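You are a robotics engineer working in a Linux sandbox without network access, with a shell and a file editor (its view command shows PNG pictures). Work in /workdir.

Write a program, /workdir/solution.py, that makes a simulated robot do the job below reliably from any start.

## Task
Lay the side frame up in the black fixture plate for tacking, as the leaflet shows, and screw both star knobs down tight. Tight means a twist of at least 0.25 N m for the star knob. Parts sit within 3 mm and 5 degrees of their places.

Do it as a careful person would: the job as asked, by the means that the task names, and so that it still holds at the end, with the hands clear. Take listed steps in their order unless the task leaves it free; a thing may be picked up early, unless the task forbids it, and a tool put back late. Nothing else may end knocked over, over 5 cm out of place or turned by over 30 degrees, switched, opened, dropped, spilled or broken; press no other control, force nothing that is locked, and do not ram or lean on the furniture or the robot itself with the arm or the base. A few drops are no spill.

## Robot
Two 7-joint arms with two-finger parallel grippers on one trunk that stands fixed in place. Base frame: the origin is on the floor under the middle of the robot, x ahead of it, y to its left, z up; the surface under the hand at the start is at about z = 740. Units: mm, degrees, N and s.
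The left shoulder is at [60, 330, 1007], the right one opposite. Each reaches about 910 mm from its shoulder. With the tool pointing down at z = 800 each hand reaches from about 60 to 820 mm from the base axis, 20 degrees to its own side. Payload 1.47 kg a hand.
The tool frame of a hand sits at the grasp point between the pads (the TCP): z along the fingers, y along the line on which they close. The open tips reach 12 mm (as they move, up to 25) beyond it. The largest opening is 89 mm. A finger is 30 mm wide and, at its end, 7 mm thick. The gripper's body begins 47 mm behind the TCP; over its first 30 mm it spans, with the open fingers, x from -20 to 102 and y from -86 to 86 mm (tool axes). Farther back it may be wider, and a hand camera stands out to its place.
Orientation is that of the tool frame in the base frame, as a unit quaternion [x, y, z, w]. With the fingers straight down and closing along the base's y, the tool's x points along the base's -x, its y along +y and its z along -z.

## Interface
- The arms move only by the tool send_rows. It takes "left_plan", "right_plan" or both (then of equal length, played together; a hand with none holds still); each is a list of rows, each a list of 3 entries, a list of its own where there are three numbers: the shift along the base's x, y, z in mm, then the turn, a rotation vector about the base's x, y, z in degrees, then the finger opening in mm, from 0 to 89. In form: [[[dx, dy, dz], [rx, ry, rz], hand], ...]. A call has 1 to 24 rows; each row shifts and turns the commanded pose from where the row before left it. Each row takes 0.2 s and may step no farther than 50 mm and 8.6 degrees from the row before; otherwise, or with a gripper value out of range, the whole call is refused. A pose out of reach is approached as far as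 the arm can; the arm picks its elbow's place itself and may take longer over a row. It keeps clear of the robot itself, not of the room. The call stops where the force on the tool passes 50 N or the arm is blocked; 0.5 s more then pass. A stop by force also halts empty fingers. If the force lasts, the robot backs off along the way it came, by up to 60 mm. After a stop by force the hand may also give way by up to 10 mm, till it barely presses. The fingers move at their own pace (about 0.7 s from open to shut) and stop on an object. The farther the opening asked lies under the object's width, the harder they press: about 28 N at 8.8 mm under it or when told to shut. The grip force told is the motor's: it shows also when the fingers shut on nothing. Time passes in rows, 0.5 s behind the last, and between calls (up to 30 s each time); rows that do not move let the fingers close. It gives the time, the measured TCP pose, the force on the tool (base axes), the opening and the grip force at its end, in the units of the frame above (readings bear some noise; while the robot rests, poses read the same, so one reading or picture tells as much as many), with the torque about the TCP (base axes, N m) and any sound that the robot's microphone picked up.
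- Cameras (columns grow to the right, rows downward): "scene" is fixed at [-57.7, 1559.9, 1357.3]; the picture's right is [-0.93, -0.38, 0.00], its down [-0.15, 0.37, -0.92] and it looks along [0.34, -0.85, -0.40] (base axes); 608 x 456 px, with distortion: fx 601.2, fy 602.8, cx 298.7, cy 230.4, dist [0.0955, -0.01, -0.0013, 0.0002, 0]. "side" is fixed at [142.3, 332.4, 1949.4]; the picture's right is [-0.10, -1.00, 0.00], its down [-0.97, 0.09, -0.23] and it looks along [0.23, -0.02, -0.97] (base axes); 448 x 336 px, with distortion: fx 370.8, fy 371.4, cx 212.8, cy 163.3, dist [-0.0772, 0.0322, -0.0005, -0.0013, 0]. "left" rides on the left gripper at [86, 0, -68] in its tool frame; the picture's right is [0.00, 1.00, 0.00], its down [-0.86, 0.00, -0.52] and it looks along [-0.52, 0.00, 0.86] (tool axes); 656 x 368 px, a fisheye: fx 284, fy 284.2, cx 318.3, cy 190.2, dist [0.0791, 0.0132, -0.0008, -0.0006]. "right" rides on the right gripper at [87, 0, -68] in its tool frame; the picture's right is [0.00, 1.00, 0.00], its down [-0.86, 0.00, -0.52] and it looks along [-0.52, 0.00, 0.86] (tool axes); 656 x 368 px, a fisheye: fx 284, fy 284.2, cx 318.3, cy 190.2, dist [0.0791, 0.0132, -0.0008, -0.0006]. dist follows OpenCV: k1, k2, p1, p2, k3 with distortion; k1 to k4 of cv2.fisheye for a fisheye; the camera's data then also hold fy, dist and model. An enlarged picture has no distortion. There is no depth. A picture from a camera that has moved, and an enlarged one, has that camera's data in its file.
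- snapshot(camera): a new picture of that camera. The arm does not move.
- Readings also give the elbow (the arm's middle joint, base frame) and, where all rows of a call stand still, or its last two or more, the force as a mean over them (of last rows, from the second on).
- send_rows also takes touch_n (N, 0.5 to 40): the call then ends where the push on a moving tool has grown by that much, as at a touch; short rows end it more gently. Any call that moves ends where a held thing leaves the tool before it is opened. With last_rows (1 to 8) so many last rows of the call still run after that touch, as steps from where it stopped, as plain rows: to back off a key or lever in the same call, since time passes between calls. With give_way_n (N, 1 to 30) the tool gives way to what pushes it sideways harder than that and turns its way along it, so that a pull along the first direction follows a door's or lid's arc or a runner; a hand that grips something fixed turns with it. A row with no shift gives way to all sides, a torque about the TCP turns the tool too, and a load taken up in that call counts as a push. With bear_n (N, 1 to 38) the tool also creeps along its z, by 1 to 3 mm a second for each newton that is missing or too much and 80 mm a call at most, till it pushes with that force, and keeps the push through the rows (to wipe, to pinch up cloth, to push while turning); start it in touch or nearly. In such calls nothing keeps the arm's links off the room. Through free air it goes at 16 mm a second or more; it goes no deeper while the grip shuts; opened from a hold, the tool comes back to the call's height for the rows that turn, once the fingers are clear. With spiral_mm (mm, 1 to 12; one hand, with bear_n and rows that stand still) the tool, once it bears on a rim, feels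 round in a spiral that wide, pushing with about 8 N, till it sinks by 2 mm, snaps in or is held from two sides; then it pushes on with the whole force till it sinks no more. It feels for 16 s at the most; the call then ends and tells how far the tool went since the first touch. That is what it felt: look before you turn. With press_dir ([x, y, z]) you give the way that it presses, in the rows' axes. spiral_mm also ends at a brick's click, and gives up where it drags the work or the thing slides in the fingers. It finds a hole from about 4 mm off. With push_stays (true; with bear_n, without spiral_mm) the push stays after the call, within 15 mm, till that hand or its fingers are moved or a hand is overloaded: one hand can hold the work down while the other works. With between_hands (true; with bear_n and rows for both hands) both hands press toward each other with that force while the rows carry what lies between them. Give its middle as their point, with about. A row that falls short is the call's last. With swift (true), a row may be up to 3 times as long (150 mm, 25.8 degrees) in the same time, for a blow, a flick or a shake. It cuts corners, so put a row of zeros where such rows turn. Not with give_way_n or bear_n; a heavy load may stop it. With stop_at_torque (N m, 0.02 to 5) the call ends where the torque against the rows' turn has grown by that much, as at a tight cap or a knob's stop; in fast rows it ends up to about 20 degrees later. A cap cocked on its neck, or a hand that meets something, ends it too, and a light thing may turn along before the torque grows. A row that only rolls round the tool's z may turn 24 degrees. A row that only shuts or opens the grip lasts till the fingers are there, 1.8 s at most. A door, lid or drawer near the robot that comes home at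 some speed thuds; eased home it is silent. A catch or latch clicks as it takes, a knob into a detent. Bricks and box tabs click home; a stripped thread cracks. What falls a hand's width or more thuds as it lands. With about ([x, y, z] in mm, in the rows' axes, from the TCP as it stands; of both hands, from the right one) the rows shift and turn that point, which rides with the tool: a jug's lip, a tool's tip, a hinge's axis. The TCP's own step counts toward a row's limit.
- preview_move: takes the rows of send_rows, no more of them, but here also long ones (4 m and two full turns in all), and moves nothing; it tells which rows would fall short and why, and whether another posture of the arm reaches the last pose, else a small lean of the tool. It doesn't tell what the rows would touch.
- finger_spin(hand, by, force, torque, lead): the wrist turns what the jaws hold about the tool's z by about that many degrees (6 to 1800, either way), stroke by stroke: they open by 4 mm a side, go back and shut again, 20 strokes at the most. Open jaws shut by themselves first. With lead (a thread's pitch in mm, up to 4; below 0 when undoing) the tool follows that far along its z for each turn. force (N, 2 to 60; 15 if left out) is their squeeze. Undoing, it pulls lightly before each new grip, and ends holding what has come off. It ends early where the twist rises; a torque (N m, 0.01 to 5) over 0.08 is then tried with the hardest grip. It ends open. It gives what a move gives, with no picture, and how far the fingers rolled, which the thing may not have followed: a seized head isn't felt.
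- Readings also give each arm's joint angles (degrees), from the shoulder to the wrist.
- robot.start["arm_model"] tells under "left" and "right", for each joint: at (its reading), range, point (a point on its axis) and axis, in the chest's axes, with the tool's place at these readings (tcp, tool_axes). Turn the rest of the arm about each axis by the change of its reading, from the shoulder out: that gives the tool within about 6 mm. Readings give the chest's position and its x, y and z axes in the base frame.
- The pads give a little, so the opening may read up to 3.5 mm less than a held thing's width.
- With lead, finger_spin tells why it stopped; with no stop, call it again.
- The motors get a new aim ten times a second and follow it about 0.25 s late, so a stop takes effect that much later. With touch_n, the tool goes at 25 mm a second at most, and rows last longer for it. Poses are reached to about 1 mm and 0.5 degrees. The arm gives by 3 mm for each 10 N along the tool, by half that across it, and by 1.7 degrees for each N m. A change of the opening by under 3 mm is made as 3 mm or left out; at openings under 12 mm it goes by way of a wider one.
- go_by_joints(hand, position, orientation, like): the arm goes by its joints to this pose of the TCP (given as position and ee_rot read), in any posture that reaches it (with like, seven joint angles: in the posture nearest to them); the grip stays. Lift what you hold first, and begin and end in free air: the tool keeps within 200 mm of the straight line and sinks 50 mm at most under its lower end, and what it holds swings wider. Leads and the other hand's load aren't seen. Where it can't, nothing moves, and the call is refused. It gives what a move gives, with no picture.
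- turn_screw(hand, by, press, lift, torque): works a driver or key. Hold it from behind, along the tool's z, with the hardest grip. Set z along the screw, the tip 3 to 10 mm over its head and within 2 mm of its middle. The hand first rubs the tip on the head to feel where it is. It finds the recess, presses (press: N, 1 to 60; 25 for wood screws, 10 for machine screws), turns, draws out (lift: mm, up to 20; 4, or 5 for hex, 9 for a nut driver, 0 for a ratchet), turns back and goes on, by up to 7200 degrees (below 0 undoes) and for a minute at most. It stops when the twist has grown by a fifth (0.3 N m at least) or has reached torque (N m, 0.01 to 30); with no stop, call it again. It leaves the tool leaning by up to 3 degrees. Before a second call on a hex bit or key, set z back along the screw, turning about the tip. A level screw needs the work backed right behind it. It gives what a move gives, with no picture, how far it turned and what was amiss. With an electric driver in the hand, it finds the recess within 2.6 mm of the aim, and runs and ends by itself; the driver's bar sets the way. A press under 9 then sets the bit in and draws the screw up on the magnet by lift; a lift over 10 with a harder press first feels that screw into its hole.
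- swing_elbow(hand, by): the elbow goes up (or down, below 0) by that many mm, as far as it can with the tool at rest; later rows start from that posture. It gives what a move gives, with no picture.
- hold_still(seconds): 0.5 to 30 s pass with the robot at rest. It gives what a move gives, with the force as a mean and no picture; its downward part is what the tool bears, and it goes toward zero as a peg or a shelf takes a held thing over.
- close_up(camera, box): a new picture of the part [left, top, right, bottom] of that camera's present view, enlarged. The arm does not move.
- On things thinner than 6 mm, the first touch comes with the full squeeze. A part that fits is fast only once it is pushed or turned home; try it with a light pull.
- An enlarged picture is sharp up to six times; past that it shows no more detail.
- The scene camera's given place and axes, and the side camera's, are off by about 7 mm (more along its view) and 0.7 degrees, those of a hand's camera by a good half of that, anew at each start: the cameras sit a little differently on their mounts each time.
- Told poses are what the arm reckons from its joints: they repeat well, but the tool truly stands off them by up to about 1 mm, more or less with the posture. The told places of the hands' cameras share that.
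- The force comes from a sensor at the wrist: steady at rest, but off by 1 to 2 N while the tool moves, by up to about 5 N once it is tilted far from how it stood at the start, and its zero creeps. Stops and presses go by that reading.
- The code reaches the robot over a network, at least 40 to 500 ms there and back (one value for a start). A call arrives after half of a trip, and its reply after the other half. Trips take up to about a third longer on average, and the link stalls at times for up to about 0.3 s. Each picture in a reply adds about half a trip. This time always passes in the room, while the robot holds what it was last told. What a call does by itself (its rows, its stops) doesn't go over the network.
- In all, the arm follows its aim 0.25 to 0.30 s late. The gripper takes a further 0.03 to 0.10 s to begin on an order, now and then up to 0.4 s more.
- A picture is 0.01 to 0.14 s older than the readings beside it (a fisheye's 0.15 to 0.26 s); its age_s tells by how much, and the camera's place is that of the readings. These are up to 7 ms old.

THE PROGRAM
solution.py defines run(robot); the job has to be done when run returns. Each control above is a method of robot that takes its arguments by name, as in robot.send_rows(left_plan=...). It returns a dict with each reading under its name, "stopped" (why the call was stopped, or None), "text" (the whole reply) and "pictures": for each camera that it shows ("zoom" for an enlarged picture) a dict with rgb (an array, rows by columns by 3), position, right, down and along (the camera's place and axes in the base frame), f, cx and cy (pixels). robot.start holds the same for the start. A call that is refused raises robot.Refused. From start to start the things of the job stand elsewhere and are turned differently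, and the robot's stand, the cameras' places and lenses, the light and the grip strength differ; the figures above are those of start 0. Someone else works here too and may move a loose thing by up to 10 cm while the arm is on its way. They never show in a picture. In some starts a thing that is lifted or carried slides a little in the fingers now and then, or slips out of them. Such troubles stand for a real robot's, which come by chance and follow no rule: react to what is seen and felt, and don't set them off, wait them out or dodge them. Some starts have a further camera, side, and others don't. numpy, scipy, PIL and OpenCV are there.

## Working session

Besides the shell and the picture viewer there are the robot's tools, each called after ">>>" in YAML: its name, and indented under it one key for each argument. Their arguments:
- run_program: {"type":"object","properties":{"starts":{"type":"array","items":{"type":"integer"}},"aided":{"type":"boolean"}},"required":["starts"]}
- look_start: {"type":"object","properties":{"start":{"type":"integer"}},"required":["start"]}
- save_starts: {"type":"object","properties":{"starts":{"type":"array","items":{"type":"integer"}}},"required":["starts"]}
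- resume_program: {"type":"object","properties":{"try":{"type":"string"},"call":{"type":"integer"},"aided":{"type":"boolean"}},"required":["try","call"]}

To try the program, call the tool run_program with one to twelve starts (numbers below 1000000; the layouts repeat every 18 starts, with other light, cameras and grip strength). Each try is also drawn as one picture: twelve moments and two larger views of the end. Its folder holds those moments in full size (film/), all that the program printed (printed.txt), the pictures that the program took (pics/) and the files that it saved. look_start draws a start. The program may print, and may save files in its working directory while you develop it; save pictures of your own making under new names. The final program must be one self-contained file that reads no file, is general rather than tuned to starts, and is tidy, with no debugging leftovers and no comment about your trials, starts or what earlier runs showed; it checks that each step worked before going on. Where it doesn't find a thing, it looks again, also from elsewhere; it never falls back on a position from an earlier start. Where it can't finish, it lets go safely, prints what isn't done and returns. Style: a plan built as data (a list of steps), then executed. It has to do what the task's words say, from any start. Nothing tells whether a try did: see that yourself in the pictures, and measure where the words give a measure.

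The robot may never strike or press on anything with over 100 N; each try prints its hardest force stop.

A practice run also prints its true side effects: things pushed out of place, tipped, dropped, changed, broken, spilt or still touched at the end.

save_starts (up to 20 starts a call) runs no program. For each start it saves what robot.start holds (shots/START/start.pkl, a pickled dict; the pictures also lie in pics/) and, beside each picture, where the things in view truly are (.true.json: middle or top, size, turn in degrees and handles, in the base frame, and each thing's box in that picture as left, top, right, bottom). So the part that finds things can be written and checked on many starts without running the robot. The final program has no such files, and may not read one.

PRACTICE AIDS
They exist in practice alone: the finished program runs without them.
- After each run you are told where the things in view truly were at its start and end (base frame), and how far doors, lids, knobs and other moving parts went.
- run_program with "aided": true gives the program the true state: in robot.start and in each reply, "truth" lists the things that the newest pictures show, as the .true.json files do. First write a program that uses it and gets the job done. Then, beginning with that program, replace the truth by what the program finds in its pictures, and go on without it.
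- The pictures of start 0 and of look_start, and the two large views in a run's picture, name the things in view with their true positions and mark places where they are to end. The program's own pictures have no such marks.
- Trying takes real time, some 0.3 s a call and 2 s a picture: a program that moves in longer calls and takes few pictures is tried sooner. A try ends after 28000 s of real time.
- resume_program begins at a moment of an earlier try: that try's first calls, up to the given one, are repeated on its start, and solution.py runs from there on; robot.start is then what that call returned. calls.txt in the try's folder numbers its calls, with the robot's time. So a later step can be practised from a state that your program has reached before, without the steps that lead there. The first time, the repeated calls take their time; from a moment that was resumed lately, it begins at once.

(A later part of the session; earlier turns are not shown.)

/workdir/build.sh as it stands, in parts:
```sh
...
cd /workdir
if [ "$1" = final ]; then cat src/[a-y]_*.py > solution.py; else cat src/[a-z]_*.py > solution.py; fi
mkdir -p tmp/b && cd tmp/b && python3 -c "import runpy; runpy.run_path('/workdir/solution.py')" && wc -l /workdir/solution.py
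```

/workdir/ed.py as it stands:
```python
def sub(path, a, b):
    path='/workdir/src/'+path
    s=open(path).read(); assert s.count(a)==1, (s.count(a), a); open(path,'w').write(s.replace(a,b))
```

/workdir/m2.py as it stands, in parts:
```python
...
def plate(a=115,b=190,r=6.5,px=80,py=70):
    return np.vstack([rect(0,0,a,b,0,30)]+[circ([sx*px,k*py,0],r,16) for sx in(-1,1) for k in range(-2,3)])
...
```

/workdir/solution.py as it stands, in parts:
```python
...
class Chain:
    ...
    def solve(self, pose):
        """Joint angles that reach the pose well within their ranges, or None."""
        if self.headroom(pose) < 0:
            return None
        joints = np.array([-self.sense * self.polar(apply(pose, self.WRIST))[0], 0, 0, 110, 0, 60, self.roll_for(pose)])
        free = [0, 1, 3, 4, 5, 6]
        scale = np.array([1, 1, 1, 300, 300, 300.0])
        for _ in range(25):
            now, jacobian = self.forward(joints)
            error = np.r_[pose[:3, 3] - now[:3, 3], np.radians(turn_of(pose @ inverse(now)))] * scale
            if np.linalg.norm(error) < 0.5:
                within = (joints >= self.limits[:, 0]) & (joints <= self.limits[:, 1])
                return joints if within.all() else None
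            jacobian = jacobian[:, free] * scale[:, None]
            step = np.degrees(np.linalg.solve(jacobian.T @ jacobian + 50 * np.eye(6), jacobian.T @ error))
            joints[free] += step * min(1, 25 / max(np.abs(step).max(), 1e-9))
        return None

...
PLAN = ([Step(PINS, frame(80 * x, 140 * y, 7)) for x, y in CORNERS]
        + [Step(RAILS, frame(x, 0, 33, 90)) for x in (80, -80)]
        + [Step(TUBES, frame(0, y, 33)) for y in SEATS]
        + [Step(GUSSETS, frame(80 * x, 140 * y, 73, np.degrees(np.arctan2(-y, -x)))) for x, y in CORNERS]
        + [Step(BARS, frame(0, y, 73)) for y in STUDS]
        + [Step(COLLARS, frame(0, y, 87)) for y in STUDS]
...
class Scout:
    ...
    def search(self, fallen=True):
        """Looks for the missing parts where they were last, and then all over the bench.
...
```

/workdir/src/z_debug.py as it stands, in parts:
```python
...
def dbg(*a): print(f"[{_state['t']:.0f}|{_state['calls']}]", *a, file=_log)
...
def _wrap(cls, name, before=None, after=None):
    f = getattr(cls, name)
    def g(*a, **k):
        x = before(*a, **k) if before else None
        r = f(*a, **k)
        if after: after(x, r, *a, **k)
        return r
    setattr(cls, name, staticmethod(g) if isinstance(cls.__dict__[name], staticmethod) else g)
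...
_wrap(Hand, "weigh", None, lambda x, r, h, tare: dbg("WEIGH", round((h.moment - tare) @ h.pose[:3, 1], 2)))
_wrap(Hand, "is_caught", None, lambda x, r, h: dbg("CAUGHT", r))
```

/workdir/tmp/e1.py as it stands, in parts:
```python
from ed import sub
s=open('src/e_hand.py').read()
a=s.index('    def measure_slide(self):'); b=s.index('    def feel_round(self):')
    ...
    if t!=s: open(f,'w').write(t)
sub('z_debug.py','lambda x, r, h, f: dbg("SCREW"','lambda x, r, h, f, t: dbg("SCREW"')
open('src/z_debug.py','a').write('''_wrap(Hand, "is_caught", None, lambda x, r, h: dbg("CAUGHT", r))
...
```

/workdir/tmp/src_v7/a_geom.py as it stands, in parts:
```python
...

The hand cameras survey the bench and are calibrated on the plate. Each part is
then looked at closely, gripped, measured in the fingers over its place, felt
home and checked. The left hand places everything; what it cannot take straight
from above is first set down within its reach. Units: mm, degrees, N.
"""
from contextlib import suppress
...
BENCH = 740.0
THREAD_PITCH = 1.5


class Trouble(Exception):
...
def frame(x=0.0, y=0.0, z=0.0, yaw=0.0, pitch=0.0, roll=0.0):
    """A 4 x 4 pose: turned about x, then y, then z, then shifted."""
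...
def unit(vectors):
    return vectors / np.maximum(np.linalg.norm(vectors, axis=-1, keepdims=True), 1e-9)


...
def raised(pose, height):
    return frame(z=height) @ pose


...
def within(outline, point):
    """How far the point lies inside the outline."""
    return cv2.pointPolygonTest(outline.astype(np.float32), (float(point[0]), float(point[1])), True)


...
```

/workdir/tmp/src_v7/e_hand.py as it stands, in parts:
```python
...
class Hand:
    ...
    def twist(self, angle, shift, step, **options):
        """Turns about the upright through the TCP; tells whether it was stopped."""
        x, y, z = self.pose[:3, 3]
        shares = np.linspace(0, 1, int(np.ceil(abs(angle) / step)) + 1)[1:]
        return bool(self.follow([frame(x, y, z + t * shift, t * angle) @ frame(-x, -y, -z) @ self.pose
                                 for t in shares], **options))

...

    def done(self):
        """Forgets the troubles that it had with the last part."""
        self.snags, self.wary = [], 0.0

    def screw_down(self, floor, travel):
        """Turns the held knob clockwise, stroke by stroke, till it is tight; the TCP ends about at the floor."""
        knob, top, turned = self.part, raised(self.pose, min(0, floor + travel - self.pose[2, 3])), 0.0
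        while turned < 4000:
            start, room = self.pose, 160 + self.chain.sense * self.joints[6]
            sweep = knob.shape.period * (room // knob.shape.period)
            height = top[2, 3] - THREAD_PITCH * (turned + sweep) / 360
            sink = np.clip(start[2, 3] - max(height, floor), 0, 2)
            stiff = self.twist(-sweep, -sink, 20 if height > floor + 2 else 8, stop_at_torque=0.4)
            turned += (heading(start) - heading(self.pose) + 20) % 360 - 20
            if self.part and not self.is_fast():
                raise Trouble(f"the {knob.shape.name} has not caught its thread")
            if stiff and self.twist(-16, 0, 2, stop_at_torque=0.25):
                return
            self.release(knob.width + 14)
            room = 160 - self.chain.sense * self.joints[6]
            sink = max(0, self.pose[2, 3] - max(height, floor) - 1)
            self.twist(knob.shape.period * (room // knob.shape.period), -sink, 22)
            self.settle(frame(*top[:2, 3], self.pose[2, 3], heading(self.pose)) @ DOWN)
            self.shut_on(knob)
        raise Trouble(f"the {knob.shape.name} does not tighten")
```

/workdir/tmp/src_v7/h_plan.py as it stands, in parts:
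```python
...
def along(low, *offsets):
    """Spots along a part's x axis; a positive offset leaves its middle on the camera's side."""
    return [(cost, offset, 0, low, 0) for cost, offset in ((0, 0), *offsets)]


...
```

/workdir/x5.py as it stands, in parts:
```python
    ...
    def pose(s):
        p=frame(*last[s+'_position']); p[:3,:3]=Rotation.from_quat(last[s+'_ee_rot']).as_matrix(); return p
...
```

```bash
cd /workdir; python3 - <<'E'
from ed import sub
sub('e_hand.py','''    def done(self):''','''    def is_tight(self, tare):
        """Turns the held knob on a little, since a stop draws it back, and reads the twist at rest."""
        self.twist(-12, 0, 3, stop_at_torque=1.5)
        return self.moment[2] - tare[2] > TIGHT

    def done(self):''')
sub('e_hand.py','''        knob, top, turned = self.part, raised(self.pose, min(0, floor + travel - self.pose[2, 3])), 0.0
        while turned < 4000:
            start, room = self.pose, 160 + self.chain.sense * self.joints[6]
''','''        knob, tare, turned = self.part, self.moment, 0.0
        top = raised(self.pose, min(0, floor + travel - self.pose[2, 3]))
        while turned < 4000:
            start, room = self.pose, min(240, 160 + self.chain.sense * self.joints[6])
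''')
sub('e_hand.py','''20 if height > floor + 2 else 8, stop_at_torque=0.4)''','''20 if height > floor + 2 else 10, stop_at_torque=TIGHT + 0.05)''')
sub('e_hand.py','''if stiff and self.twist(-16, 0, 2, stop_at_torque=0.25):''','''if stiff and self.is_tight(tare):''')
sub('a_geom.py','''THREAD_PITCH = 1.5
''','''THREAD_PITCH = 1.5
TIGHT = 0.38  # N m; the task asks for 0.25
''')
sub('z_debug.py','''_wrap(Hand, "is_caught"''','''_wrap(Hand, "is_tight", None, lambda x, r, h, tare: dbg("TIGHT", r, round(h.moment[2] - tare[2], 2)))
_wrap(Hand, "is_caught"''')
E
sed -n '/def screw_down/,$p' src/e_hand.py; tail -3 src/d_kin.py | cat -A | cut -c1-60; head -3 src/e_hand.py; for f in src/[a-y]*.py; do echo $f $(head -3 $f | cat -A | cut -c1-12 | tr '\n' '|') ... $(tail -2 $f | cat -A | cut -c1-12| tr '\n' '|'); done
```

```text
    def screw_down(self, floor, travel):
        """Turns the held knob clockwise, stroke by stroke, till it is tight; the TCP ends about at the floor."""
        knob, tare, turned = self.part, self.moment, 0.0
        top = raised(self.pose, min(0, floor + travel - self.pose[2, 3]))
        while turned < 4000:
            start, room = self.pose, min(240, 160 + self.chain.sense * self.joints[6])
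            sweep = knob.shape.period * (room // knob.shape.period)
            height = top[2, 3] - THREAD_PITCH * (turned + sweep) / 360
            sink = np.clip(start[2, 3] - max(height, floor), 0, 2)
            stiff = self.twist(-sweep, -sink, 20 if height > floor + 2 else 10, stop_at_torque=TIGHT + 0.05)
            turned += (heading(start) - heading(self.pose) + 20) % 360 - 20
            if self.part and not self.is_fast():
                raise Trouble(f"the {knob.shape.name} has not caught its thread")
            if stiff and self.is_tight(tare):
                return
            self.release(knob.width + 14)
            room = 160 - self.chain.sense * self.joints[6]
            sink = max(0, self.pose[2, 3] - max(height, floor) - 1)
            self.twist(knob.shape.period * (room // knob.shape.period), -sink, 22)
            self.settle(frame(*top[:2, 3], self.pose[2, 3], heading(self.pose)) @ DOWN)
            self.shut_on(knob)
        raise Trouble(f"the {knob.shape.name} does not tighten")
        return poses$
$
$
def cloud(solids):
    """Points on the bounding boxes of the solids."""
    points = []
src/a_geom.py """Lays the |$|The hand cam| ... return f|$|
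src/b_parts.py $|# ----------|$| ... KNOB = Shape| |
src/c_view.py $|# ----------|$| ... return m|$|
src/d_kin.py # ----------|$|class Chain:| ... $|$|
src/e_hand.py def cloud(so| """Point| points =| ... | rais|
src/f_tipped.py $|$|# ----------| ... poses = | return m|
src/g_bench.py $|$|# ----------| ... is_f| retu|
src/h_plan.py $|$|# ----------| ... | |
src/i_job.py $|$|# ----------| ... prin| job.stan|
```

```bash
cd /workdir; python3 - <<'E'
from ed import sub
import glob
sub('e_hand.py','        while turned < 4000:\n','        for _ in range(25):\n')
sub('a_geom.py','''The hand cameras survey the bench and are calibrated on the plate. Each part is
then looked at closely, gripped, measured in the fingers over its place, felt
home and checked. The left hand places everything; what it cannot take straight
from above is first set down within its reach. Units: mm, degrees, N.
''','''The hand cameras are calibrated on the plate and survey the bench. Then the steps
of PLAN are carried out: each part is looked at closely, gripped, felt home and
checked by eye, and each knob is turned till its twist reads tight. A part that
cannot be taken to its place directly is first set down elsewhere; one that has
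been moved or has fallen is searched for. Units: mm, degrees, N.
''')
for k,f in enumerate(sorted(glob.glob('src/[a-y]_*.py'))):
    s=open(f).read().strip('\n')+'\n'
    if 'e_hand' in f and not s.startswith('#'): s='# '+'-'*64+' hands\n\n'+s
    open(f,'w').write(('\n\n' if k else '')+s)
E
./build.sh final; cat > lint.py <<'E'
import ast,re,collections
src=open('/workdir/solution.py').read(); t=ast.parse(src)
used=collections.Counter()
for n in ast.walk(t):
    if isinstance(n,ast.Name) and isinstance(n.ctx,ast.Load): used[n.id]+=1
    if isinstance(n,ast.Attribute) and isinstance(n.ctx,ast.Load): used[n.attr]+=1
for n in ast.walk(t):
    if isinstance(n,(ast.FunctionDef,ast.ClassDef)) and not used[n.name] and not n.name.startswith('__'): print('unused',n.name)
    if isinstance(n,(ast.Import,ast.ImportFrom)):
        for a in n.names:
            if not used[a.asname or a.name]: print('unused import',a.name)
    if isinstance(n,ast.Attribute) and isinstance(n.ctx,ast.Store) and not used[n.attr]: print('unused attr',n.attr)
    if isinstance(n,ast.FunctionDef):
        loads={m.id for m in ast.walk(n) if isinstance(m,ast.Name) and isinstance(m.ctx,ast.Load)}
        for m in ast.walk(n):
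            if isinstance(m,ast.Name) and isinstance(m.ctx,ast.Store) and m.id not in loads and m.id!='_': print('unused local',n.name,m.id)
        for a in n.args.args:
            if a.arg not in loads and a.arg!='self': print('unused arg',n.name,a.arg)
top={x.id for n in t.body if isinstance(n,ast.Assign) for y in n.targets for x in ast.walk(y) if isinstance(x,ast.Name)}|{n.name for n in t.body if isinstance(n,(ast.FunctionDef,ast.ClassDef))}
for x in top:
    if not used[x]: print('unused top',x)
for n in ast.walk(t):
    if isinstance(n,ast.FunctionDef):
        sh={m.id for m in ast.walk(n) if isinstance(m,ast.Name) and isinstance(m.ctx,ast.Store)}|{a.arg for a in n.args.args}
        if sh&top: print('shadows',n.name,sh&top)
for i,l in enumerate(src.splitlines(),1):
    if len(l)>120 or l!=l.rstrip(): print('line',i,len(l))
if re.search(r'\n\n\n\n',src): print('blank lines')
E
python3 lint.py; grep -n "#" solution.py | cut -c1-150
```

```text
1889 /workdir/solution.py
unused run
unused top run
shadows outline_match {'across'}
shadows drags {'along'}
shadows trace {'along'}
shadows solve {'within'}
23:TIGHT = 0.38  # N m; the task asks for 0.25
38:# ---------------------------------------------------------------- geometry
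121:# ---------------------------------------------------------------- parts
197:    level: float             # height of the faces that show this colour from above
198:    faces: list              # their outlines; one that lies inside another is a hole
201:    period: float = 180.0    # the turn after which it looks the same; 0 if it is round
202:    rolls: tuple = (0,)      # the same for turns about its x axis
203:    tints: tuple = ()        # the colours of the solids, where these are other ones
236:    tipped: bool = False     # it does not stand flat on the bench or the plate
284:# ---------------------------------------------------------------- pictures
569:# ---------------------------------------------------------------- arms
660:# ---------------------------------------------------------------- hands
722:        self.snags = []    # the poses at which it has tried to take a part in vain
723:        self.wary = 0.0    # how much higher it travels, after it has met something unknown
738:    # ---- moving
867:    # ---- looking
894:    # ---- holding
1000:# ---------------------------------------------------------------- parts that have fallen
1099:# ---------------------------------------------------------------- the bench
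1107:        self.leads = []  # points near which a missing part was last known to be
1178:# ---------------------------------------------------------------- the plan
1184:    width: float           # between the pads
1185:    spots: list            # (cost, x, y, height of the fingertips, yaw of the tool) in its own frame
1187:    entry: float = 0.0     # how far above its place it first meets the pin, stud or hole
1188:    gives: tuple = ()      # (cost, yaw, roll): turns that the shutting fingers may give it
1189:    slack: float = 0.0     # how much farther than other parts it can slide down between the pads
1212:    leans: tuple = (0, 20, 40)     # how far from upright it may be set down
1213:    depths: tuple = (12, 7, 3)     # how far the fingertips reach beyond the spot
1214:    sides: tuple = (0, 10, -10)    # how far the pads' middle lies beside it
1292:# The gussets can still swing on their pins, so they are looked over once more at the end.
1294:# Large parts are looked for first, so that their ends and corners are not taken for small ones.
1298:# ---------------------------------------------------------------- ways to take and lay a part
1300:CROWDING = {-1: np.inf, 0: 40, 1.5: 14, 3: 5, 6: 1.5, 9: 0, 21: 0}  # the cost of a margin round the fingers
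1301:AWKWARD = 22  # the cost from which a detour may pay
1312:    part: Part                # None if the thing is not gripped, but dragged
1313:    reach: np.ndarray         # the tool's pose in the thing's frame, as it lies
1314:    grip: np.ndarray          # the same, once it is held
1316:    seat: np.ndarray          # the thing's pose when it is let go; for a mere pick, relative to what it stands on
1318:    step: Step = None         # the step that it completes, unless it only sets the thing aside
1382:            if not step:  # a part that stays tipped is best taken up again if it points across the arm
1414:# ---------------------------------------------------------------- the job
1416:# Where the cameras look, in the plate's frame: x, y, yaw from the arm's bearing, tilt.
1420:# Points of the bench to look at, in the plate's frame; the right hand takes their mirror images.
1423:# The sides from which a missing part is looked for: yaw from the arm's bearing, tilt.
1426:# Where parts are set down: least and most distance from the shoulder, least distance from the bench's edges.
1427:# The first zone is for tipped parts, which call for a tilted hand.
1429:# Where a pin is tried round its hole, one spot after the other; if it were rubbed about, it would swing in the fingers.
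1431:PATIENCE = 5000  # seconds, after which no further search is begun
1441:        self.plates = {}  # the plate's pose as each hand reckons it
1686:        self.placed = {}   # for each step the thing in its place, and the hand that put it there
1687:        self.home = set()  # the steps whose part was felt to be down, or tight
1734:            if part is TUBES:  # one end has caught on a rail
1741:        hand.wary += min(part.shape.radius, 60)  # it may have swung in the fingers
1755:        if abs(hand.pose[2, 1]) > 0.3:  # a finger is under the part
1790:            if apart(hand.pose, move.seat @ move.grip) < 12:  # this part or a lost one may have dropped into the place
1815:        if step.travel and step in self.home:  # the twist has told already
```

```bash
cd /workdir && cat build.sh && cat lint.py | head -50 && python3 lint.py; ls runs | tail -20
```

```text
#!/bin/bash
# build.sh [final] : concatenates src/ into solution.py
cd /workdir
if [ "$1" = final ]; then cat src/[a-y]_*.py > solution.py; else cat src/[a-z]_*.py > solution.py; fi
mkdir -p tmp/b && cd tmp/b && python3 -c "import runpy; runpy.run_path('/workdir/solution.py')" && wc -l /workdir/solution.py
import ast,re,collections
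src=open('/workdir/solution.py').read(); t=ast.parse(src)
used=collections.Counter()
for n in ast.walk(t):
    if isinstance(n,ast.Name) and isinstance(n.ctx,ast.Load): used[n.id]+=1
    if isinstance(n,ast.Attribute) and isinstance(n.ctx,ast.Load): used[n.attr]+=1
for n in ast.walk(t):
    if isinstance(n,(ast.FunctionDef,ast.ClassDef)) and not used[n.name] and not n.name.startswith('__'): print('unused',n.name)
    if isinstance(n,(ast.Import,ast.ImportFrom)):
        for a in n.names:
            if not used[a.asname or a.name]: print('unused import',a.name)
    if isinstance(n,ast.Attribute) and isinstance(n.ctx,ast.Store) and not used[n.attr]: print('unused attr',n.attr)
    if isinstance(n,ast.FunctionDef):
        loads={m.id for m in ast.walk(n) if isinstance(m,ast.Name) and isinstance(m.ctx,ast.Load)}
        for m in ast.walk(n):
            if isinstance(m,ast.Name) and isinstance(m.ctx,ast.Store) and m.id not in loads and m.id!='_': print('unused local',n.name,m.id)
        for a in n.args.args:
            if a.arg not in loads and a.arg!='self': print('unused arg',n.name,a.arg)
top={x.id for n in t.body if isinstance(n,ast.Assign) for y in n.targets for x in ast.walk(y) if isinstance(x,ast.Name)}|{n.name for n in t.body if isinstance(n,(ast.FunctionDef,ast.ClassDef))}
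for x in top:
    if not used[x]: print('unused top',x)
for n in ast.walk(t):
    if isinstance(n,ast.FunctionDef):
        sh={m.id for m in ast.walk(n) if isinstance(m,ast.Name) and isinstance(m.ctx,ast.Store)}|{a.arg for a in n.args.args}
        if sh&top: print('shadows',n.name,sh&top)
for i,l in enumerate(src.splitlines(),1):
    if len(l)>120 or l!=l.rstrip(): print('line',i,len(l))
if re.search(r'\n\n\n\n',src): print('blank lines')
unused run
unused top run
shadows outline_match {'across'}
shadows drags {'along'}
shadows trace {'along'}
shadows solve {'within'}
028_start104
028_start105
028_start106
028_start107
028_start108
028_start109
028_start110
028_start111
029_start111
029_start112
029_start113
029_start114
029_start115
029_start116
030_start117
030_start118
030_start119
030_start120
030_start121
030_start122
```

```bash
cd /workdir && cat src/e_hand.py
```

```text
# ---------------------------------------------------------------- hands

def cloud(solids):
    """Points on the bounding boxes of the solids."""
    points = []
    for solid in solids:
        low, high = solid.min(axis=0), solid.max(axis=0)
        counts = np.clip(np.ceil((high - low) / 5), 1, 10).astype(int)
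        shares = np.indices(counts + 1).reshape(3, -1).T / counts
        points.append(low + (high - low) * shares[(shares % 1 == 0).any(axis=1)])
    return np.vstack(points)


@lru_cache(maxsize=None)
def hand_cloud(*openings):
    return np.unique(np.vstack([cloud(gripper(opening)) for opening in openings]), axis=0)


class Relief:
    """The heights of the things on the bench, widened by several margins."""
    chart = Chart([-100, -900], [1200, 1200])
    margins = np.array([0, 1.5, 3, 6, 9, 21])

    def __init__(self, things, outline):
        self.outline, heights = outline, np.full(self.chart.size, BENCH, np.float32)
        for solid in sorted((solid for thing in things for solid in thing.solids), key=lambda solid: solid[:, 2].max()):
            self.chart.paint(heights, solid, solid[:, 2].max())
        sizes = (2 * self.margins / self.chart.step + 1).astype(int)
        self.layers = np.dstack([cv2.dilate(heights, cv2.getStructuringElement(cv2.MORPH_ELLIPSE, (size, size)))
                                 for size in sizes])
        self.cores = cv2.erode(heights, np.ones((5, 5), np.uint8))

    def cells(self, points):
        cells = np.clip(np.round(self.chart.cells(points)).astype(int), 0, np.subtract(self.chart.size, 1))
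        return cells[..., 0], cells[..., 1]

    def height(self, points):
        """The height of what is surely under each point."""
        return self.cores[self.cells(points)]

    def depths(self, points):
        return (self.layers[self.cells(points)] - points[:, 2:]).max(axis=0)

    def room(self, points):
        """The widest margin that the points keep to all sides; below 0 if they touch something."""
        return max(self.margins[self.depths(points) < -0.8], default=-1)

    def lift(self, points):
        """How far the points have to rise to pass everything safely."""
        return self.depths(points)[-1] + 15


class Hand:
    """One arm with its gripper and camera."""
    WIDE = 89.0

    def __init__(self, robot, side):
        self.robot, self.side = robot, side
        self.chain = Chain(robot.start, side)
        self.mount = np.zeros(6)
        self.opening = self.WIDE
        self.part = self.held = None
        self.snags = []    # the poses at which it has tried to take a part in vain
        self.wary = 0.0    # how much higher it travels, after it has met something unknown
        self.note(robot.start)

    def note(self, reply):
        self.pose = frame(*reply[self.side + "_position"])
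        self.pose[:3, :3] = Rotation.from_quat(reply[self.side + "_ee_rot"]).as_matrix()
        self.joints = np.array(reply[self.side + "_joint angles"])
        self.gap, self.force = reply[self.side + "_opening"], np.linalg.norm(reply[self.side + "_wrist_force"])
        self.moment, self.time = np.array(reply[self.side + "_moment"]), reply["t"]
        stopped = reply.get("stopped") or ""
        if self.part and ("left the tool" in stopped or self.gap < self.opening + 1.2):
            name, self.part = self.part.shape.name, None
            raise Lost(f"the {name} slipped out of the fingers", self.pose)
        return stopped

    # ---- moving

    def send(self, poses, **options):
        """One call with a row for each pose; tells why it stopped, if it did."""
        rows = [[(b[:3, 3] - a[:3, 3]).tolist(), turn_of(b @ inverse(a)).tolist(), float(self.opening)]
                for a, b in zip([self.pose] + poses, poses)]
        try:
            return self.note(self.robot.send_rows(**{self.side + "_plan": rows}, **options))
        except self.robot.Refused as refusal:
            raise Trouble(f"a move of the {self.side} hand was refused: {refusal}") from refusal

    def follow(self, poses, **options):
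        """Moves through the poses, taking them up again where a call fell short; tells why it stopped."""
        hitches = 0
        while poses:
            stopped = self.send(poses[:24], **options)
            if stopped:
                return stopped
            misses = [distance(self.pose, pose) for pose in poses[:24]]
            if misses[-1] < 5:
                poses = poses[24:]
            elif self.force > 7:
                return "it bears on something"
            elif hitches < 2:
                hitches, nearest = hitches + 1, int(np.argmin(misses))
                poses = self.line(self.pose, poses[nearest]) + poses[nearest + 1:]
            else:
                raise Trouble(f"the {self.side} hand does not reach")
        return ""

    @staticmethod
    def line(start, goal, step=49.0):
        """Evenly spaced poses from start to goal."""
        shift, turn = goal[:3, 3] - start[:3, 3], turn_of(goal @ inverse(start))
        count = int(max(np.linalg.norm(shift) / step, np.linalg.norm(turn) / 8.3)) + 1
        return [between(start, goal, share) for share in np.linspace(0, 1, count + 1)[1:]]

    def drive(self, poses):
        """Follows the poses through free air and comes to rest at the last."""
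        legs = zip([self.pose] + poses, poses + poses[-1:])
        stopped = self.follow([pose for start, goal in legs for pose in self.line(start, goal)])
        if stopped:
            self.wary += 15
            raise Trouble(f"the {self.side} hand did not get through: {stopped}")

    def move(self, goal, step=30.0):
        self.drive(self.line(self.pose, goal, step))

    def feel(self, goals, force, step=4.0):
        """Moves gently through the goals, till it touches something; tells whether it did."""
        legs = zip([self.pose] + goals, goals)
        return self.follow([pose for start, goal in legs for pose in self.line(start, goal, step)], touch_n=force)

    def settle(self, goal):
        """Creeps sideways till it is in line with the goal; by halves, since small steps overshoot."""
        for _ in range(3):
            if apart(self.pose, goal) < 0.45:
                break
            self.send([between(self.pose, raised(goal, self.pose[2, 3] - goal[2, 3]), 0.5)])

    def twist(self, angle, shift, step, **options):
        """Turns about the upright through the TCP; tells whether it was stopped."""
        x, y, z = self.pose[:3, 3]
        shares = np.linspace(0, 1, int(np.ceil(abs(angle) / step)) + 1)[1:]
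        return bool(self.follow([frame(x, y, z + t * shift, t * angle) @ frame(-x, -y, -z) @ self.pose
                                 for t in shares], **options))

    def body(self):
        """Points on the hand and on what it holds, as far out as that may slide, in the tool's frame."""
        points = hand_cloud(round(self.gap))
        if self.part:
            points = np.vstack([points, apply(raised(self.held, self.part.slack), cloud(self.part.shape.solids))])
        return points

    def rise(self, relief):
        """Goes straight up till it is clear of everything."""
        lift = min(relief.lift(apply(self.pose, self.body())) + self.wary, self.chain.headroom(self.pose))
        if lift > 0:
            self.move(raised(self.pose, lift), 15)

    def route(self, goal, relief, pull):
        """A way round the shoulder with its cost, or None.

        An empty hand stays high. A part is carried low, slowly and away from the bench's edges.
        """
        poses, body = self.chain.arc(self.pose, goal, self.joints[6], pull, 30 if self.part else 46), self.body()
        needs = np.array([relief.lift(apply(pose, body)) for pose in poses])
        rooms = np.array([self.chain.headroom(pose) for pose in poses])
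        heights = np.array([pose[2, 3] for pose in poses])
        if np.any((np.maximum(needs, 0) > rooms)[1:]) or needs.max() > 280:
            return None
        needs += self.wary
        if self.part:
            floors, count = heights + needs, np.arange(len(poses))
            floors[[0, -1]] = np.maximum(floors, heights)[[0, -1]]
            floors = np.max(floors - 25 * np.maximum(np.abs(count - count[:, None]) - 1, 0), axis=1)
            risk = 3 * np.mean([max(0, 80 - within(relief.outline, pose[:3, 3])) for pose in poses])
        else:
            floors, risk = np.maximum(heights, np.max((heights + needs)[needs > 0], initial=BENCH)), 0
        lifts = np.minimum(floors - heights, np.maximum(rooms, 0))
        return floors.mean() + risk + abs(pull) / 4, [raised(pose, lift) for pose, lift in zip(poses, lifts)]

    def travel(self, goal, relief):
        """Goes up as far as the way needs, round the shoulder, and down to the goal."""
        routes = [self.route(goal, relief, pull) for pull in (0, 60, -60, 130, -130, 200)]
        if not any(routes):
            raise Trouble(f"the {self.side} hand has no free way")
        _, poses = min(filter(None, routes), key=lambda route: route[0])
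        up = self.line(self.pose, poses[0], 30) + poses[:1] if poses[0][2, 3] > self.pose[2, 3] + 1 else []
        down = poses[-1:] + self.line(poses[-1], goal, 30) if poses[-1][2, 3] > goal[2, 3] + 1 else []
        self.drive(up + poses[1:] + down)

    def straighten(self, relief):
        """Brings a drifting elbow back up, where the hand has room for it."""
        joints = self.chain.solve(self.pose)
        if joints is None or abs(self.joints[2]) < 15:
            return
        sweep = [self.chain.forward(self.joints + t * (joints - self.joints))[0] for t in (0.25, 0.5, 0.75)]
        if all(relief.lift(apply(pose, self.body())) < 0 for pose in sweep):
            orientation = Rotation.from_matrix(self.pose[:3, :3]).as_quat()
            with suppress(self.robot.Refused):
                self.note(self.robot.go_by_joints(hand=self.side, position=self.pose[:3, 3].tolist(),
                                                  orientation=orientation.tolist(), like=joints.tolist()))
            self.send([self.pose])

    def park(self, relief):
        side = self.chain.sense
        self.travel(pointing_down(300, 640 * side, 1070, 130 * side), relief)

    # ---- looking

    def viewpoints(self, point, away, yaw, tilt, relief):
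        """Poses from which the camera looks at the point, those nearest to this yaw first."""
        bearing, radius = self.chain.polar(point)
        for shift, turn in product((0, 50, 100, 160), sorted(range(-180, 180, 20), key=abs)):
            aim = self.chain.around(bearing, radius + shift * np.sign(500 - radius))
            pose = pointing_down(*aim, point[2], yaw + turn, tilt)
            pose = pose @ frame(pitch=-31) @ frame(z=-away) @ frame(pitch=31) @ inverse(EYE)
            if (self.chain.headroom(pose) > 60 and self.chain.solve(pose) is not None
                    and relief.lift(apply(pose, hand_cloud(self.WIDE))) < 0):
                yield pose

    def look_at(self, point, away, relief, yaw, tilt=31.0):
        for goal in islice(self.viewpoints(np.array(point), away, yaw, tilt, relief), 0, 9, 3):
            with suppress(Trouble):
                self.travel(goal, relief)
                self.straighten(relief)
                return self.look()
        raise Trouble(f"the {self.side} hand cannot look there")

    def look(self):
        if not self.part and self.opening != self.WIDE:
            self.set_fingers(self.WIDE)
        picture = self.robot.close_up(camera=self.side, box=[144, 0, 512, 368])["pictures"]["zoom"]
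        return View(picture, self.pose, self.gap, self.mount)

    # ---- holding

    def set_fingers(self, opening):
        self.opening = opening
        self.send([self.pose])

    def shut_on(self, part):
        self.set_fingers(max(0, part.width - 12))
        if not part.width - 4.5 < self.gap < part.width + 4.5:
            raise Lost(f"the fingers did not shut on the {part.shape.name}", self.pose)

    def grasp(self, part, goal, grip):
        """Shuts the fingers on the part; they centre it between them."""
        self.shut_on(part)
        x, _, z = apply(inverse(self.pose), goal[:3, 3])
        self.part, self.held = part, frame(x, 0, z) @ inverse(grip)

    def weigh(self, tare):
        """Lifts the held part a little, and puts it back if it hangs far to one side."""
        start, part = self.pose, self.part
        self.move(raised(start, 10), 10)
        if abs((self.moment - tare) @ start[:3, 1]) > 0.15:
            self.feel([start], 6)
            self.release(part.width + 11)
            raise Lost(f"the {part.shape.name} was not gripped at its middle", start)

    def release(self, opening):
        self.part = None
        self.set_fingers(opening)

    def holding_at(self, pose):
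        """The tool's pose that brings the held part to this pose."""
        return pose @ inverse(self.held)

    def height_over(self, seat):
        return (self.pose @ self.held)[2, 3] - seat[2, 3]

    def is_caught(self):
        """Tells by a light push to the side whether the held part stands in a hole."""
        start = raised(self.pose, 3)
        self.move(start)
        touched = self.feel([start @ frame(y=5)], 4, 1)
        self.feel([start], 10, 1)
        return bool(touched)

    def lower(self, seat):
        """Lowers the held part till it bears; tells whether it has gone onto its pin or into its hole.

        A part with slack may have slid so far in the fingers that its height does not tell.
        """
        part = self.part
        self.feel([raised(self.pose, -self.height_over(seat) - 5)], 6, 2)
        entered = self.height_over(seat) < 0.7 * part.entry or part.slack > 0 and self.is_caught()
        if entered and self.height_over(seat) > 2:
            self.feel([raised(self.pose, -self.height_over(seat) - 4)], 14, 2)
        return entered

    def feel_round(self):
        """Lets a part that bears on a rim find its hole or its pin."""
        self.send([self.pose] * 4, bear_n=10, spiral_mm=4, press_dir=[0, 0, -1])

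    def bearing_side(self):
        """Presses lightly, and tells in which level direction the held part bears."""
        free = self.moment
        self.send([raised(self.pose, -3)] * 3)
        return np.cross(UP, self.moment - free)

    def is_fast(self):
        """Tells by a light pull whether the held part is fast."""
        start = self.pose
        self.feel([raised(start, 10)], 4, 1.5)
        return self.pose[2, 3] < start[2, 3] + 1.5

    def is_tight(self, tare):
        """Turns the held knob on a little, since a stop draws it back, and reads the twist at rest."""
        self.twist(-12, 0, 3, stop_at_torque=1.5)
        return self.moment[2] - tare[2] > TIGHT

    def done(self):
        """Forgets the troubles that it had with the last part."""
        self.snags, self.wary = [], 0.0

    def screw_down(self, floor, travel):
        """Turns the held knob clockwise, stroke by stroke, till it is tight; the TCP ends about at the floor."""
        knob, tare, turned = self.part, self.moment, 0.0
        top = raised(self.pose, min(0, floor + travel - self.pose[2, 3]))
        for _ in range(25):
            start, room = self.pose, min(240, 160 + self.chain.sense * self.joints[6])
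            sweep = knob.shape.period * (room // knob.shape.period)
            height = top[2, 3] - THREAD_PITCH * (turned + sweep) / 360
            sink = np.clip(start[2, 3] - max(height, floor), 0, 2)
            stiff = self.twist(-sweep, -sink, 20 if height > floor + 2 else 10, stop_at_torque=TIGHT + 0.05)
            turned += (heading(start) - heading(self.pose) + 20) % 360 - 20
            if self.part and not self.is_fast():
                raise Trouble(f"the {knob.shape.name} has not caught its thread")
            if stiff and self.is_tight(tare):
                return
            self.release(knob.width + 14)
            room = 160 - self.chain.sense * self.joints[6]
            sink = max(0, self.pose[2, 3] - max(height, floor) - 1)
            self.twist(knob.shape.period * (room // knob.shape.period), -sink, 22)
            self.settle(frame(*top[:2, 3], self.pose[2, 3], heading(self.pose)) @ DOWN)
            self.shut_on(knob)
        raise Trouble(f"the {knob.shape.name} does not tighten")
```

```bash
cd /workdir && grep -n "across" src/f_tipped.py | head -30; echo; grep -n "\balong\b" src/h_plan.py src/c_view.py src/a_geom.py src/b_parts.py| head -40; echo; grep -n "within" src/d_kin.py; grep -n "^def across\|^def along\|^def within" src/*.py
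```

```text
47:        across = np.cross(stretches[e], rays)
48:        outward = depth * unit(across) * np.sign(np.sum(across * (fronts + backs)[e], axis=1, keepdims=True))
52:        step, weight = values[:, 0] - values[:, 1], np.linalg.norm(across, axis=1) * values[:, :, 4].min(axis=1)

src/h_plan.py:60:def along(low, *offsets):
src/h_plan.py:61:    """Spots along a part's x axis; a positive offset leaves its middle on the camera's side."""
src/h_plan.py:72:RAILS = Part(RAIL, 40, along(18, (8, 15), (8, -15)), (0, 12, -12, 24), 58, ROLLS)
src/h_plan.py:73:TUBES = Part(TUBE, 40, along(20, (5, -22), (6, 22), (16, -36)) + [(1, 0, 0, 24, 0)], (0, 12, -12, 24, -24), 40, ROLLS)
src/h_plan.py:76:BARS = Part(BAR, 22, along(2.5, (8, 18), (10, -18), (18, 35), (35, 55)), (0, 10, -10, 20, -20, 30, 40), 36, ROLLS)
src/h_plan.py:77:COLLARS = Part(COLLAR, 25, along(2.5, (4, 7), (4, -7), (12, 10), (12, -10)), (0, 10, -10, 19, -19, -27), 22)
src/h_plan.py:78:KNOBS = Part(KNOB, 38.3, along(4, (4, 6), (4, -6)), (0, 10, -10, 20, -20, -28), 0,
src/h_plan.py:228:        shifts = [frame(*along * frame(yaw=way)[:2, 0]) for along in range(5, length + 1, 5)]
src/c_view.py:49:        axes = np.transpose([picture["right"], picture["down"], picture["along"]])
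src/c_view.py:82:        along = unit(self.project(edges[:, 0] + 0.1 * edges[:, 1]) - pixels)
src/c_view.py:84:        return pixels, along[:, ::-1] * [1, -1], shown
src/c_view.py:179:    """A level grid over a part of the bench; rows run along x, columns along y."""
src/b_parts.py:24:    """A 40 mm tube along x, with rounded corners."""

58:        """Joint angles that reach the pose well within their ranges, or None."""
68:                within = (joints >= self.limits[:, 0]) & (joints <= self.limits[:, 1])
69:                return joints if within.all() else None
src/a_geom.py:101:def within(outline, point):
src/h_plan.py:60:def along(low, *offsets):
src/h_plan.py:65:def across(z, reach=0, rolls=(0,), yaws=(0,)):
```

```bash
cd /workdir && sed -n 40,56p src/f_tipped.py; sed -n 78,86p src/c_view.py; sed -n 222,236p src/h_plan.py
python3 - <<'E'
from ed import sub
sub('f_tipped.py','''        across = np.cross(stretches[e], rays)
        outward = depth * unit(across) * np.sign(np.sum(across * (fronts + backs)[e], axis=1, keepdims=True))''','''        normals = np.cross(stretches[e], rays)
        outward = depth * unit(normals) * np.sign(np.sum(normals * (fronts + backs)[e], axis=1, keepdims=True))''')
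sub('f_tipped.py','np.linalg.norm(across, axis=1)','np.linalg.norm(normals, axis=1)')
sub('c_view.py','        along = unit(self.project','        tangents = unit(self.project')
sub('c_view.py','return pixels, along[:, ::-1]','return pixels, tangents[:, ::-1]')
sub('h_plan.py','shifts = [frame(*along * frame(yaw=way)[:2, 0]) for along in range(5, length + 1, 5)]','shifts = [frame(*far * frame(yaw=way)[:2, 0]) for far in range(5, length + 1, 5)]')
sub('d_kin.py','''                within = (joints >= self.limits[:, 0]) & (joints <= self.limits[:, 1])
                return joints if within.all() else None''','''                allowed = (joints >= self.limits[:, 0]) & (joints <= self.limits[:, 1])
                return joints if allowed.all() else None''')
E
sed -n 25,56p src/f_tipped.py; ./build.sh final; python3 lint.py; ./build.sh; cat src/z_debug.py | head -40
```

```text
def outline_match(views, masks, shape, poses, depth):
    """For each pose, how much of its lines the pictures bear out at this depth, and how long they are."""
    points, stretches, fronts, backs = np.moveaxis(shape.lines, 1, 0)
    borne, length = np.zeros((2, len(poses)))
    for view, mask in zip(views, masks):
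        p, e, rays = shape.drawing(apply_each(inverse(poses), view.pose[None, :3, 3])[:, 0])
        across = np.cross(stretches[e], rays)
        outward = depth * unit(across) * np.sign(np.sum(across * (fronts + backs)[e], axis=1, keepdims=True))
        sides = apply_each(poses[p], np.stack([points[e] - outward, points[e] + outward], axis=1))
        image = np.dstack([blurred(mask, 0.6 * depth * view.scale(poses[0])), view.tone, view.clear])
        values = look_up(view, image, sides)
        step, weight = values[:, 0] - values[:, 1], np.linalg.norm(across, axis=1) * values[:, :, 4].min(axis=1)
        contrast = 1 - 30 / (30 + np.linalg.norm(step[:, 1:4], axis=1))
        parting = np.where(shape.owners[e] < 0, 0.6 * contrast, np.nan_to_num(step[:, 0]))
        borne += np.bincount(p, (parting + contrast) / 2 * weight, len(poses))
        length += np.bincount(p, weight, len(poses))

    def trace(self, edges):
        """The edges' pixels, their normals in the picture, and which of them are in sight."""
        pixels = self.project(edges[:, 0])
        along = unit(self.project(edges[:, 0] + 0.1 * edges[:, 1]) - pixels)
        shown = in_sight(edges, self.pose[:3, 3]) & (sample(self.clear, pixels[None])[0] > 0.9)
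        return pixels, along[:, ::-1] * [1, -1], shown

    def match(self, edges, reach):
        return relief.room(apply(tool, hand_cloud(opening))) >= 0

    tools = [pointing_down(x, y, z, yaw, tilt) @ frame(15 * np.sign(tilt), 0, -fingertip(opening))
             for tilt, yaw in product((0, 15, -15, 30, -30), range(0, 360, 15))]
    tools = [tool for tool in tools if is_free(tool) and can_work_at(hand, tool, relief)]
    for length, way in product((30, 55, 90, 140), range(0, 360, 15)):
        shifts = [frame(*along * frame(yaw=way)[:2, 0]) for along in range(5, length + 1, 5)]
        seat = shifts[-1] @ thing.pose
        if within(relief.outline, seat[:3, 3]) > 50 and all(
                np.all(relief.height(apply(shift, body)) < body[:, 2] + 3) for shift in shifts):
            for tool in sorted(tools, key=lambda tool: abs(wrap(heading(tool) - way, 180)) + lean(tool)):
                if all(is_free(shift @ tool) for shift in shifts) and can_work_at(hand, shifts[-1] @ tool, relief):
                    reach = inverse(thing.pose) @ tool
                    yield Move(DRAG + length / 10, hand, thing, None, reach, reach, opening, seat)
                    break


def look_up(view, image, points):
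    column, row = np.moveaxis(np.clip(view.project(points) + 0.5, 0, len(image) - 1).astype(int), -1, 0)
    return image[row, column]


def strange_points(views, masks, relief, centre, reach):
    """Points just above the known things round the centre, and how strange all the views find them."""
    steps = np.arange(-reach, reach, 4.0)
    points = np.array(np.meshgrid(centre[0] + steps, centre[1] + steps, np.arange(5, 50, 10.0))).reshape(3, -1).T
    points[:, 2] += relief.height(points)
    values = np.array([look_up(view, blurred(mask, 3), points) for view, mask in zip(views, masks)])
    return points, np.nansum(values, axis=0) / np.maximum(np.sum(values >= 0, axis=0), 0.7 * len(views))


def outline_match(views, masks, shape, poses, depth):
    """For each pose, how much of its lines the pictures bear out at this depth, and how long they are."""
    points, stretches, fronts, backs = np.moveaxis(shape.lines, 1, 0)
    borne, length = np.zeros((2, len(poses)))
    for view, mask in zip(views, masks):
        p, e, rays = shape.drawing(apply_each(inverse(poses), view.pose[None, :3, 3])[:, 0])
        normals = np.cross(stretches[e], rays)
        outward = depth * unit(normals) * np.sign(np.sum(normals * (fronts + backs)[e], axis=1, keepdims=True))
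        sides = apply_each(poses[p], np.stack([points[e] - outward, points[e] + outward], axis=1))
        image = np.dstack([blurred(mask, 0.6 * depth * view.scale(poses[0])), view.tone, view.clear])
        values = look_up(view, image, sides)
        step, weight = values[:, 0] - values[:, 1], np.linalg.norm(normals, axis=1) * values[:, :, 4].min(axis=1)
        contrast = 1 - 30 / (30 + np.linalg.norm(step[:, 1:4], axis=1))
        parting = np.where(shape.owners[e] < 0, 0.6 * contrast, np.nan_to_num(step[:, 0]))
        borne += np.bincount(p, (parting + contrast) / 2 * weight, len(poses))
        length += np.bincount(p, weight, len(poses))
1889 /workdir/solution.py
unused run
unused top run
2047 /workdir/solution.py


# ---- development hooks (not part of the final program)
import pickle as _pk, traceback as _tb, os as _os
np.set_printoptions(precision=2, suppress=True, linewidth=200)
_log = open("trace.txt", "w", buffering=1)
_views = open("views.pkl", "wb")
_state = {"t": 0, "n": 0, "calls": 0}
def dbg(*a): print(f"[{_state['t']:.0f}|{_state['calls']}]", *a, file=_log)
def _p(p): return np.round(np.r_[p[:3, 3], heading(p), lean(p)], 1)
_note = Hand.note
def _n(h, r):
    _state["t"] = r.get("t", 0); _state["calls"] += 1; _state["text"] = r.get("text", "")
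    try: return _note(h, r)
    finally: dbg("    .", h.side[0], _p(h.pose), "J", np.round(h.joints).astype(int), "F", r[h.side + "_wrist_force"], "M", r[h.side + "_moment"], "gap", h.gap, (r.get("stopped") or "")[:90], *([f"SOUND {r[k]}" for k in r if "sound" in k and r[k]]))
Hand.note = _n
_drive = Hand.drive
def _d(h, poses):
    try: _drive(h, poses)
    except Trouble as e:
        dbg("DRIVE", e, "goal", _p(poses[-1]), "n", len(poses), h.chain.solve(poses[-1])); raise
Hand.drive = _d
_send = Hand.send
def _s(h, poses, **o):
    r = _send(h, poses, **o)
    if not r and "bear_n" not in o and distance(h.pose, poses[-1]) >= 5: dbg("SHORT", _p(poses[-1]), len(poses), repr(_state["text"][-200:]))
    return r
Hand.send = _s
_vi = View.__init__
def _v(v, picture, tool, opening, mount):
    _vi(v, picture, tool, opening, mount); _state["calls"] += 1
    p = dict(picture); p["rgb"] = None; p["call"] = _state["calls"] - 2
    p["rgb"] = cv2.imencode(".png", picture["rgb"])[1]
    v.number = _state["n"]; _state["n"] += 1
    _pk.dump((p, tool, opening, mount), _views); _views.flush(); dbg("VIEW", v.number)
View.__init__ = _v
def _wrap(cls, name, before=None, after=None):
    f = getattr(cls, name)
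    def g(*a, **k):
        x = before(*a, **k) if before else None
```

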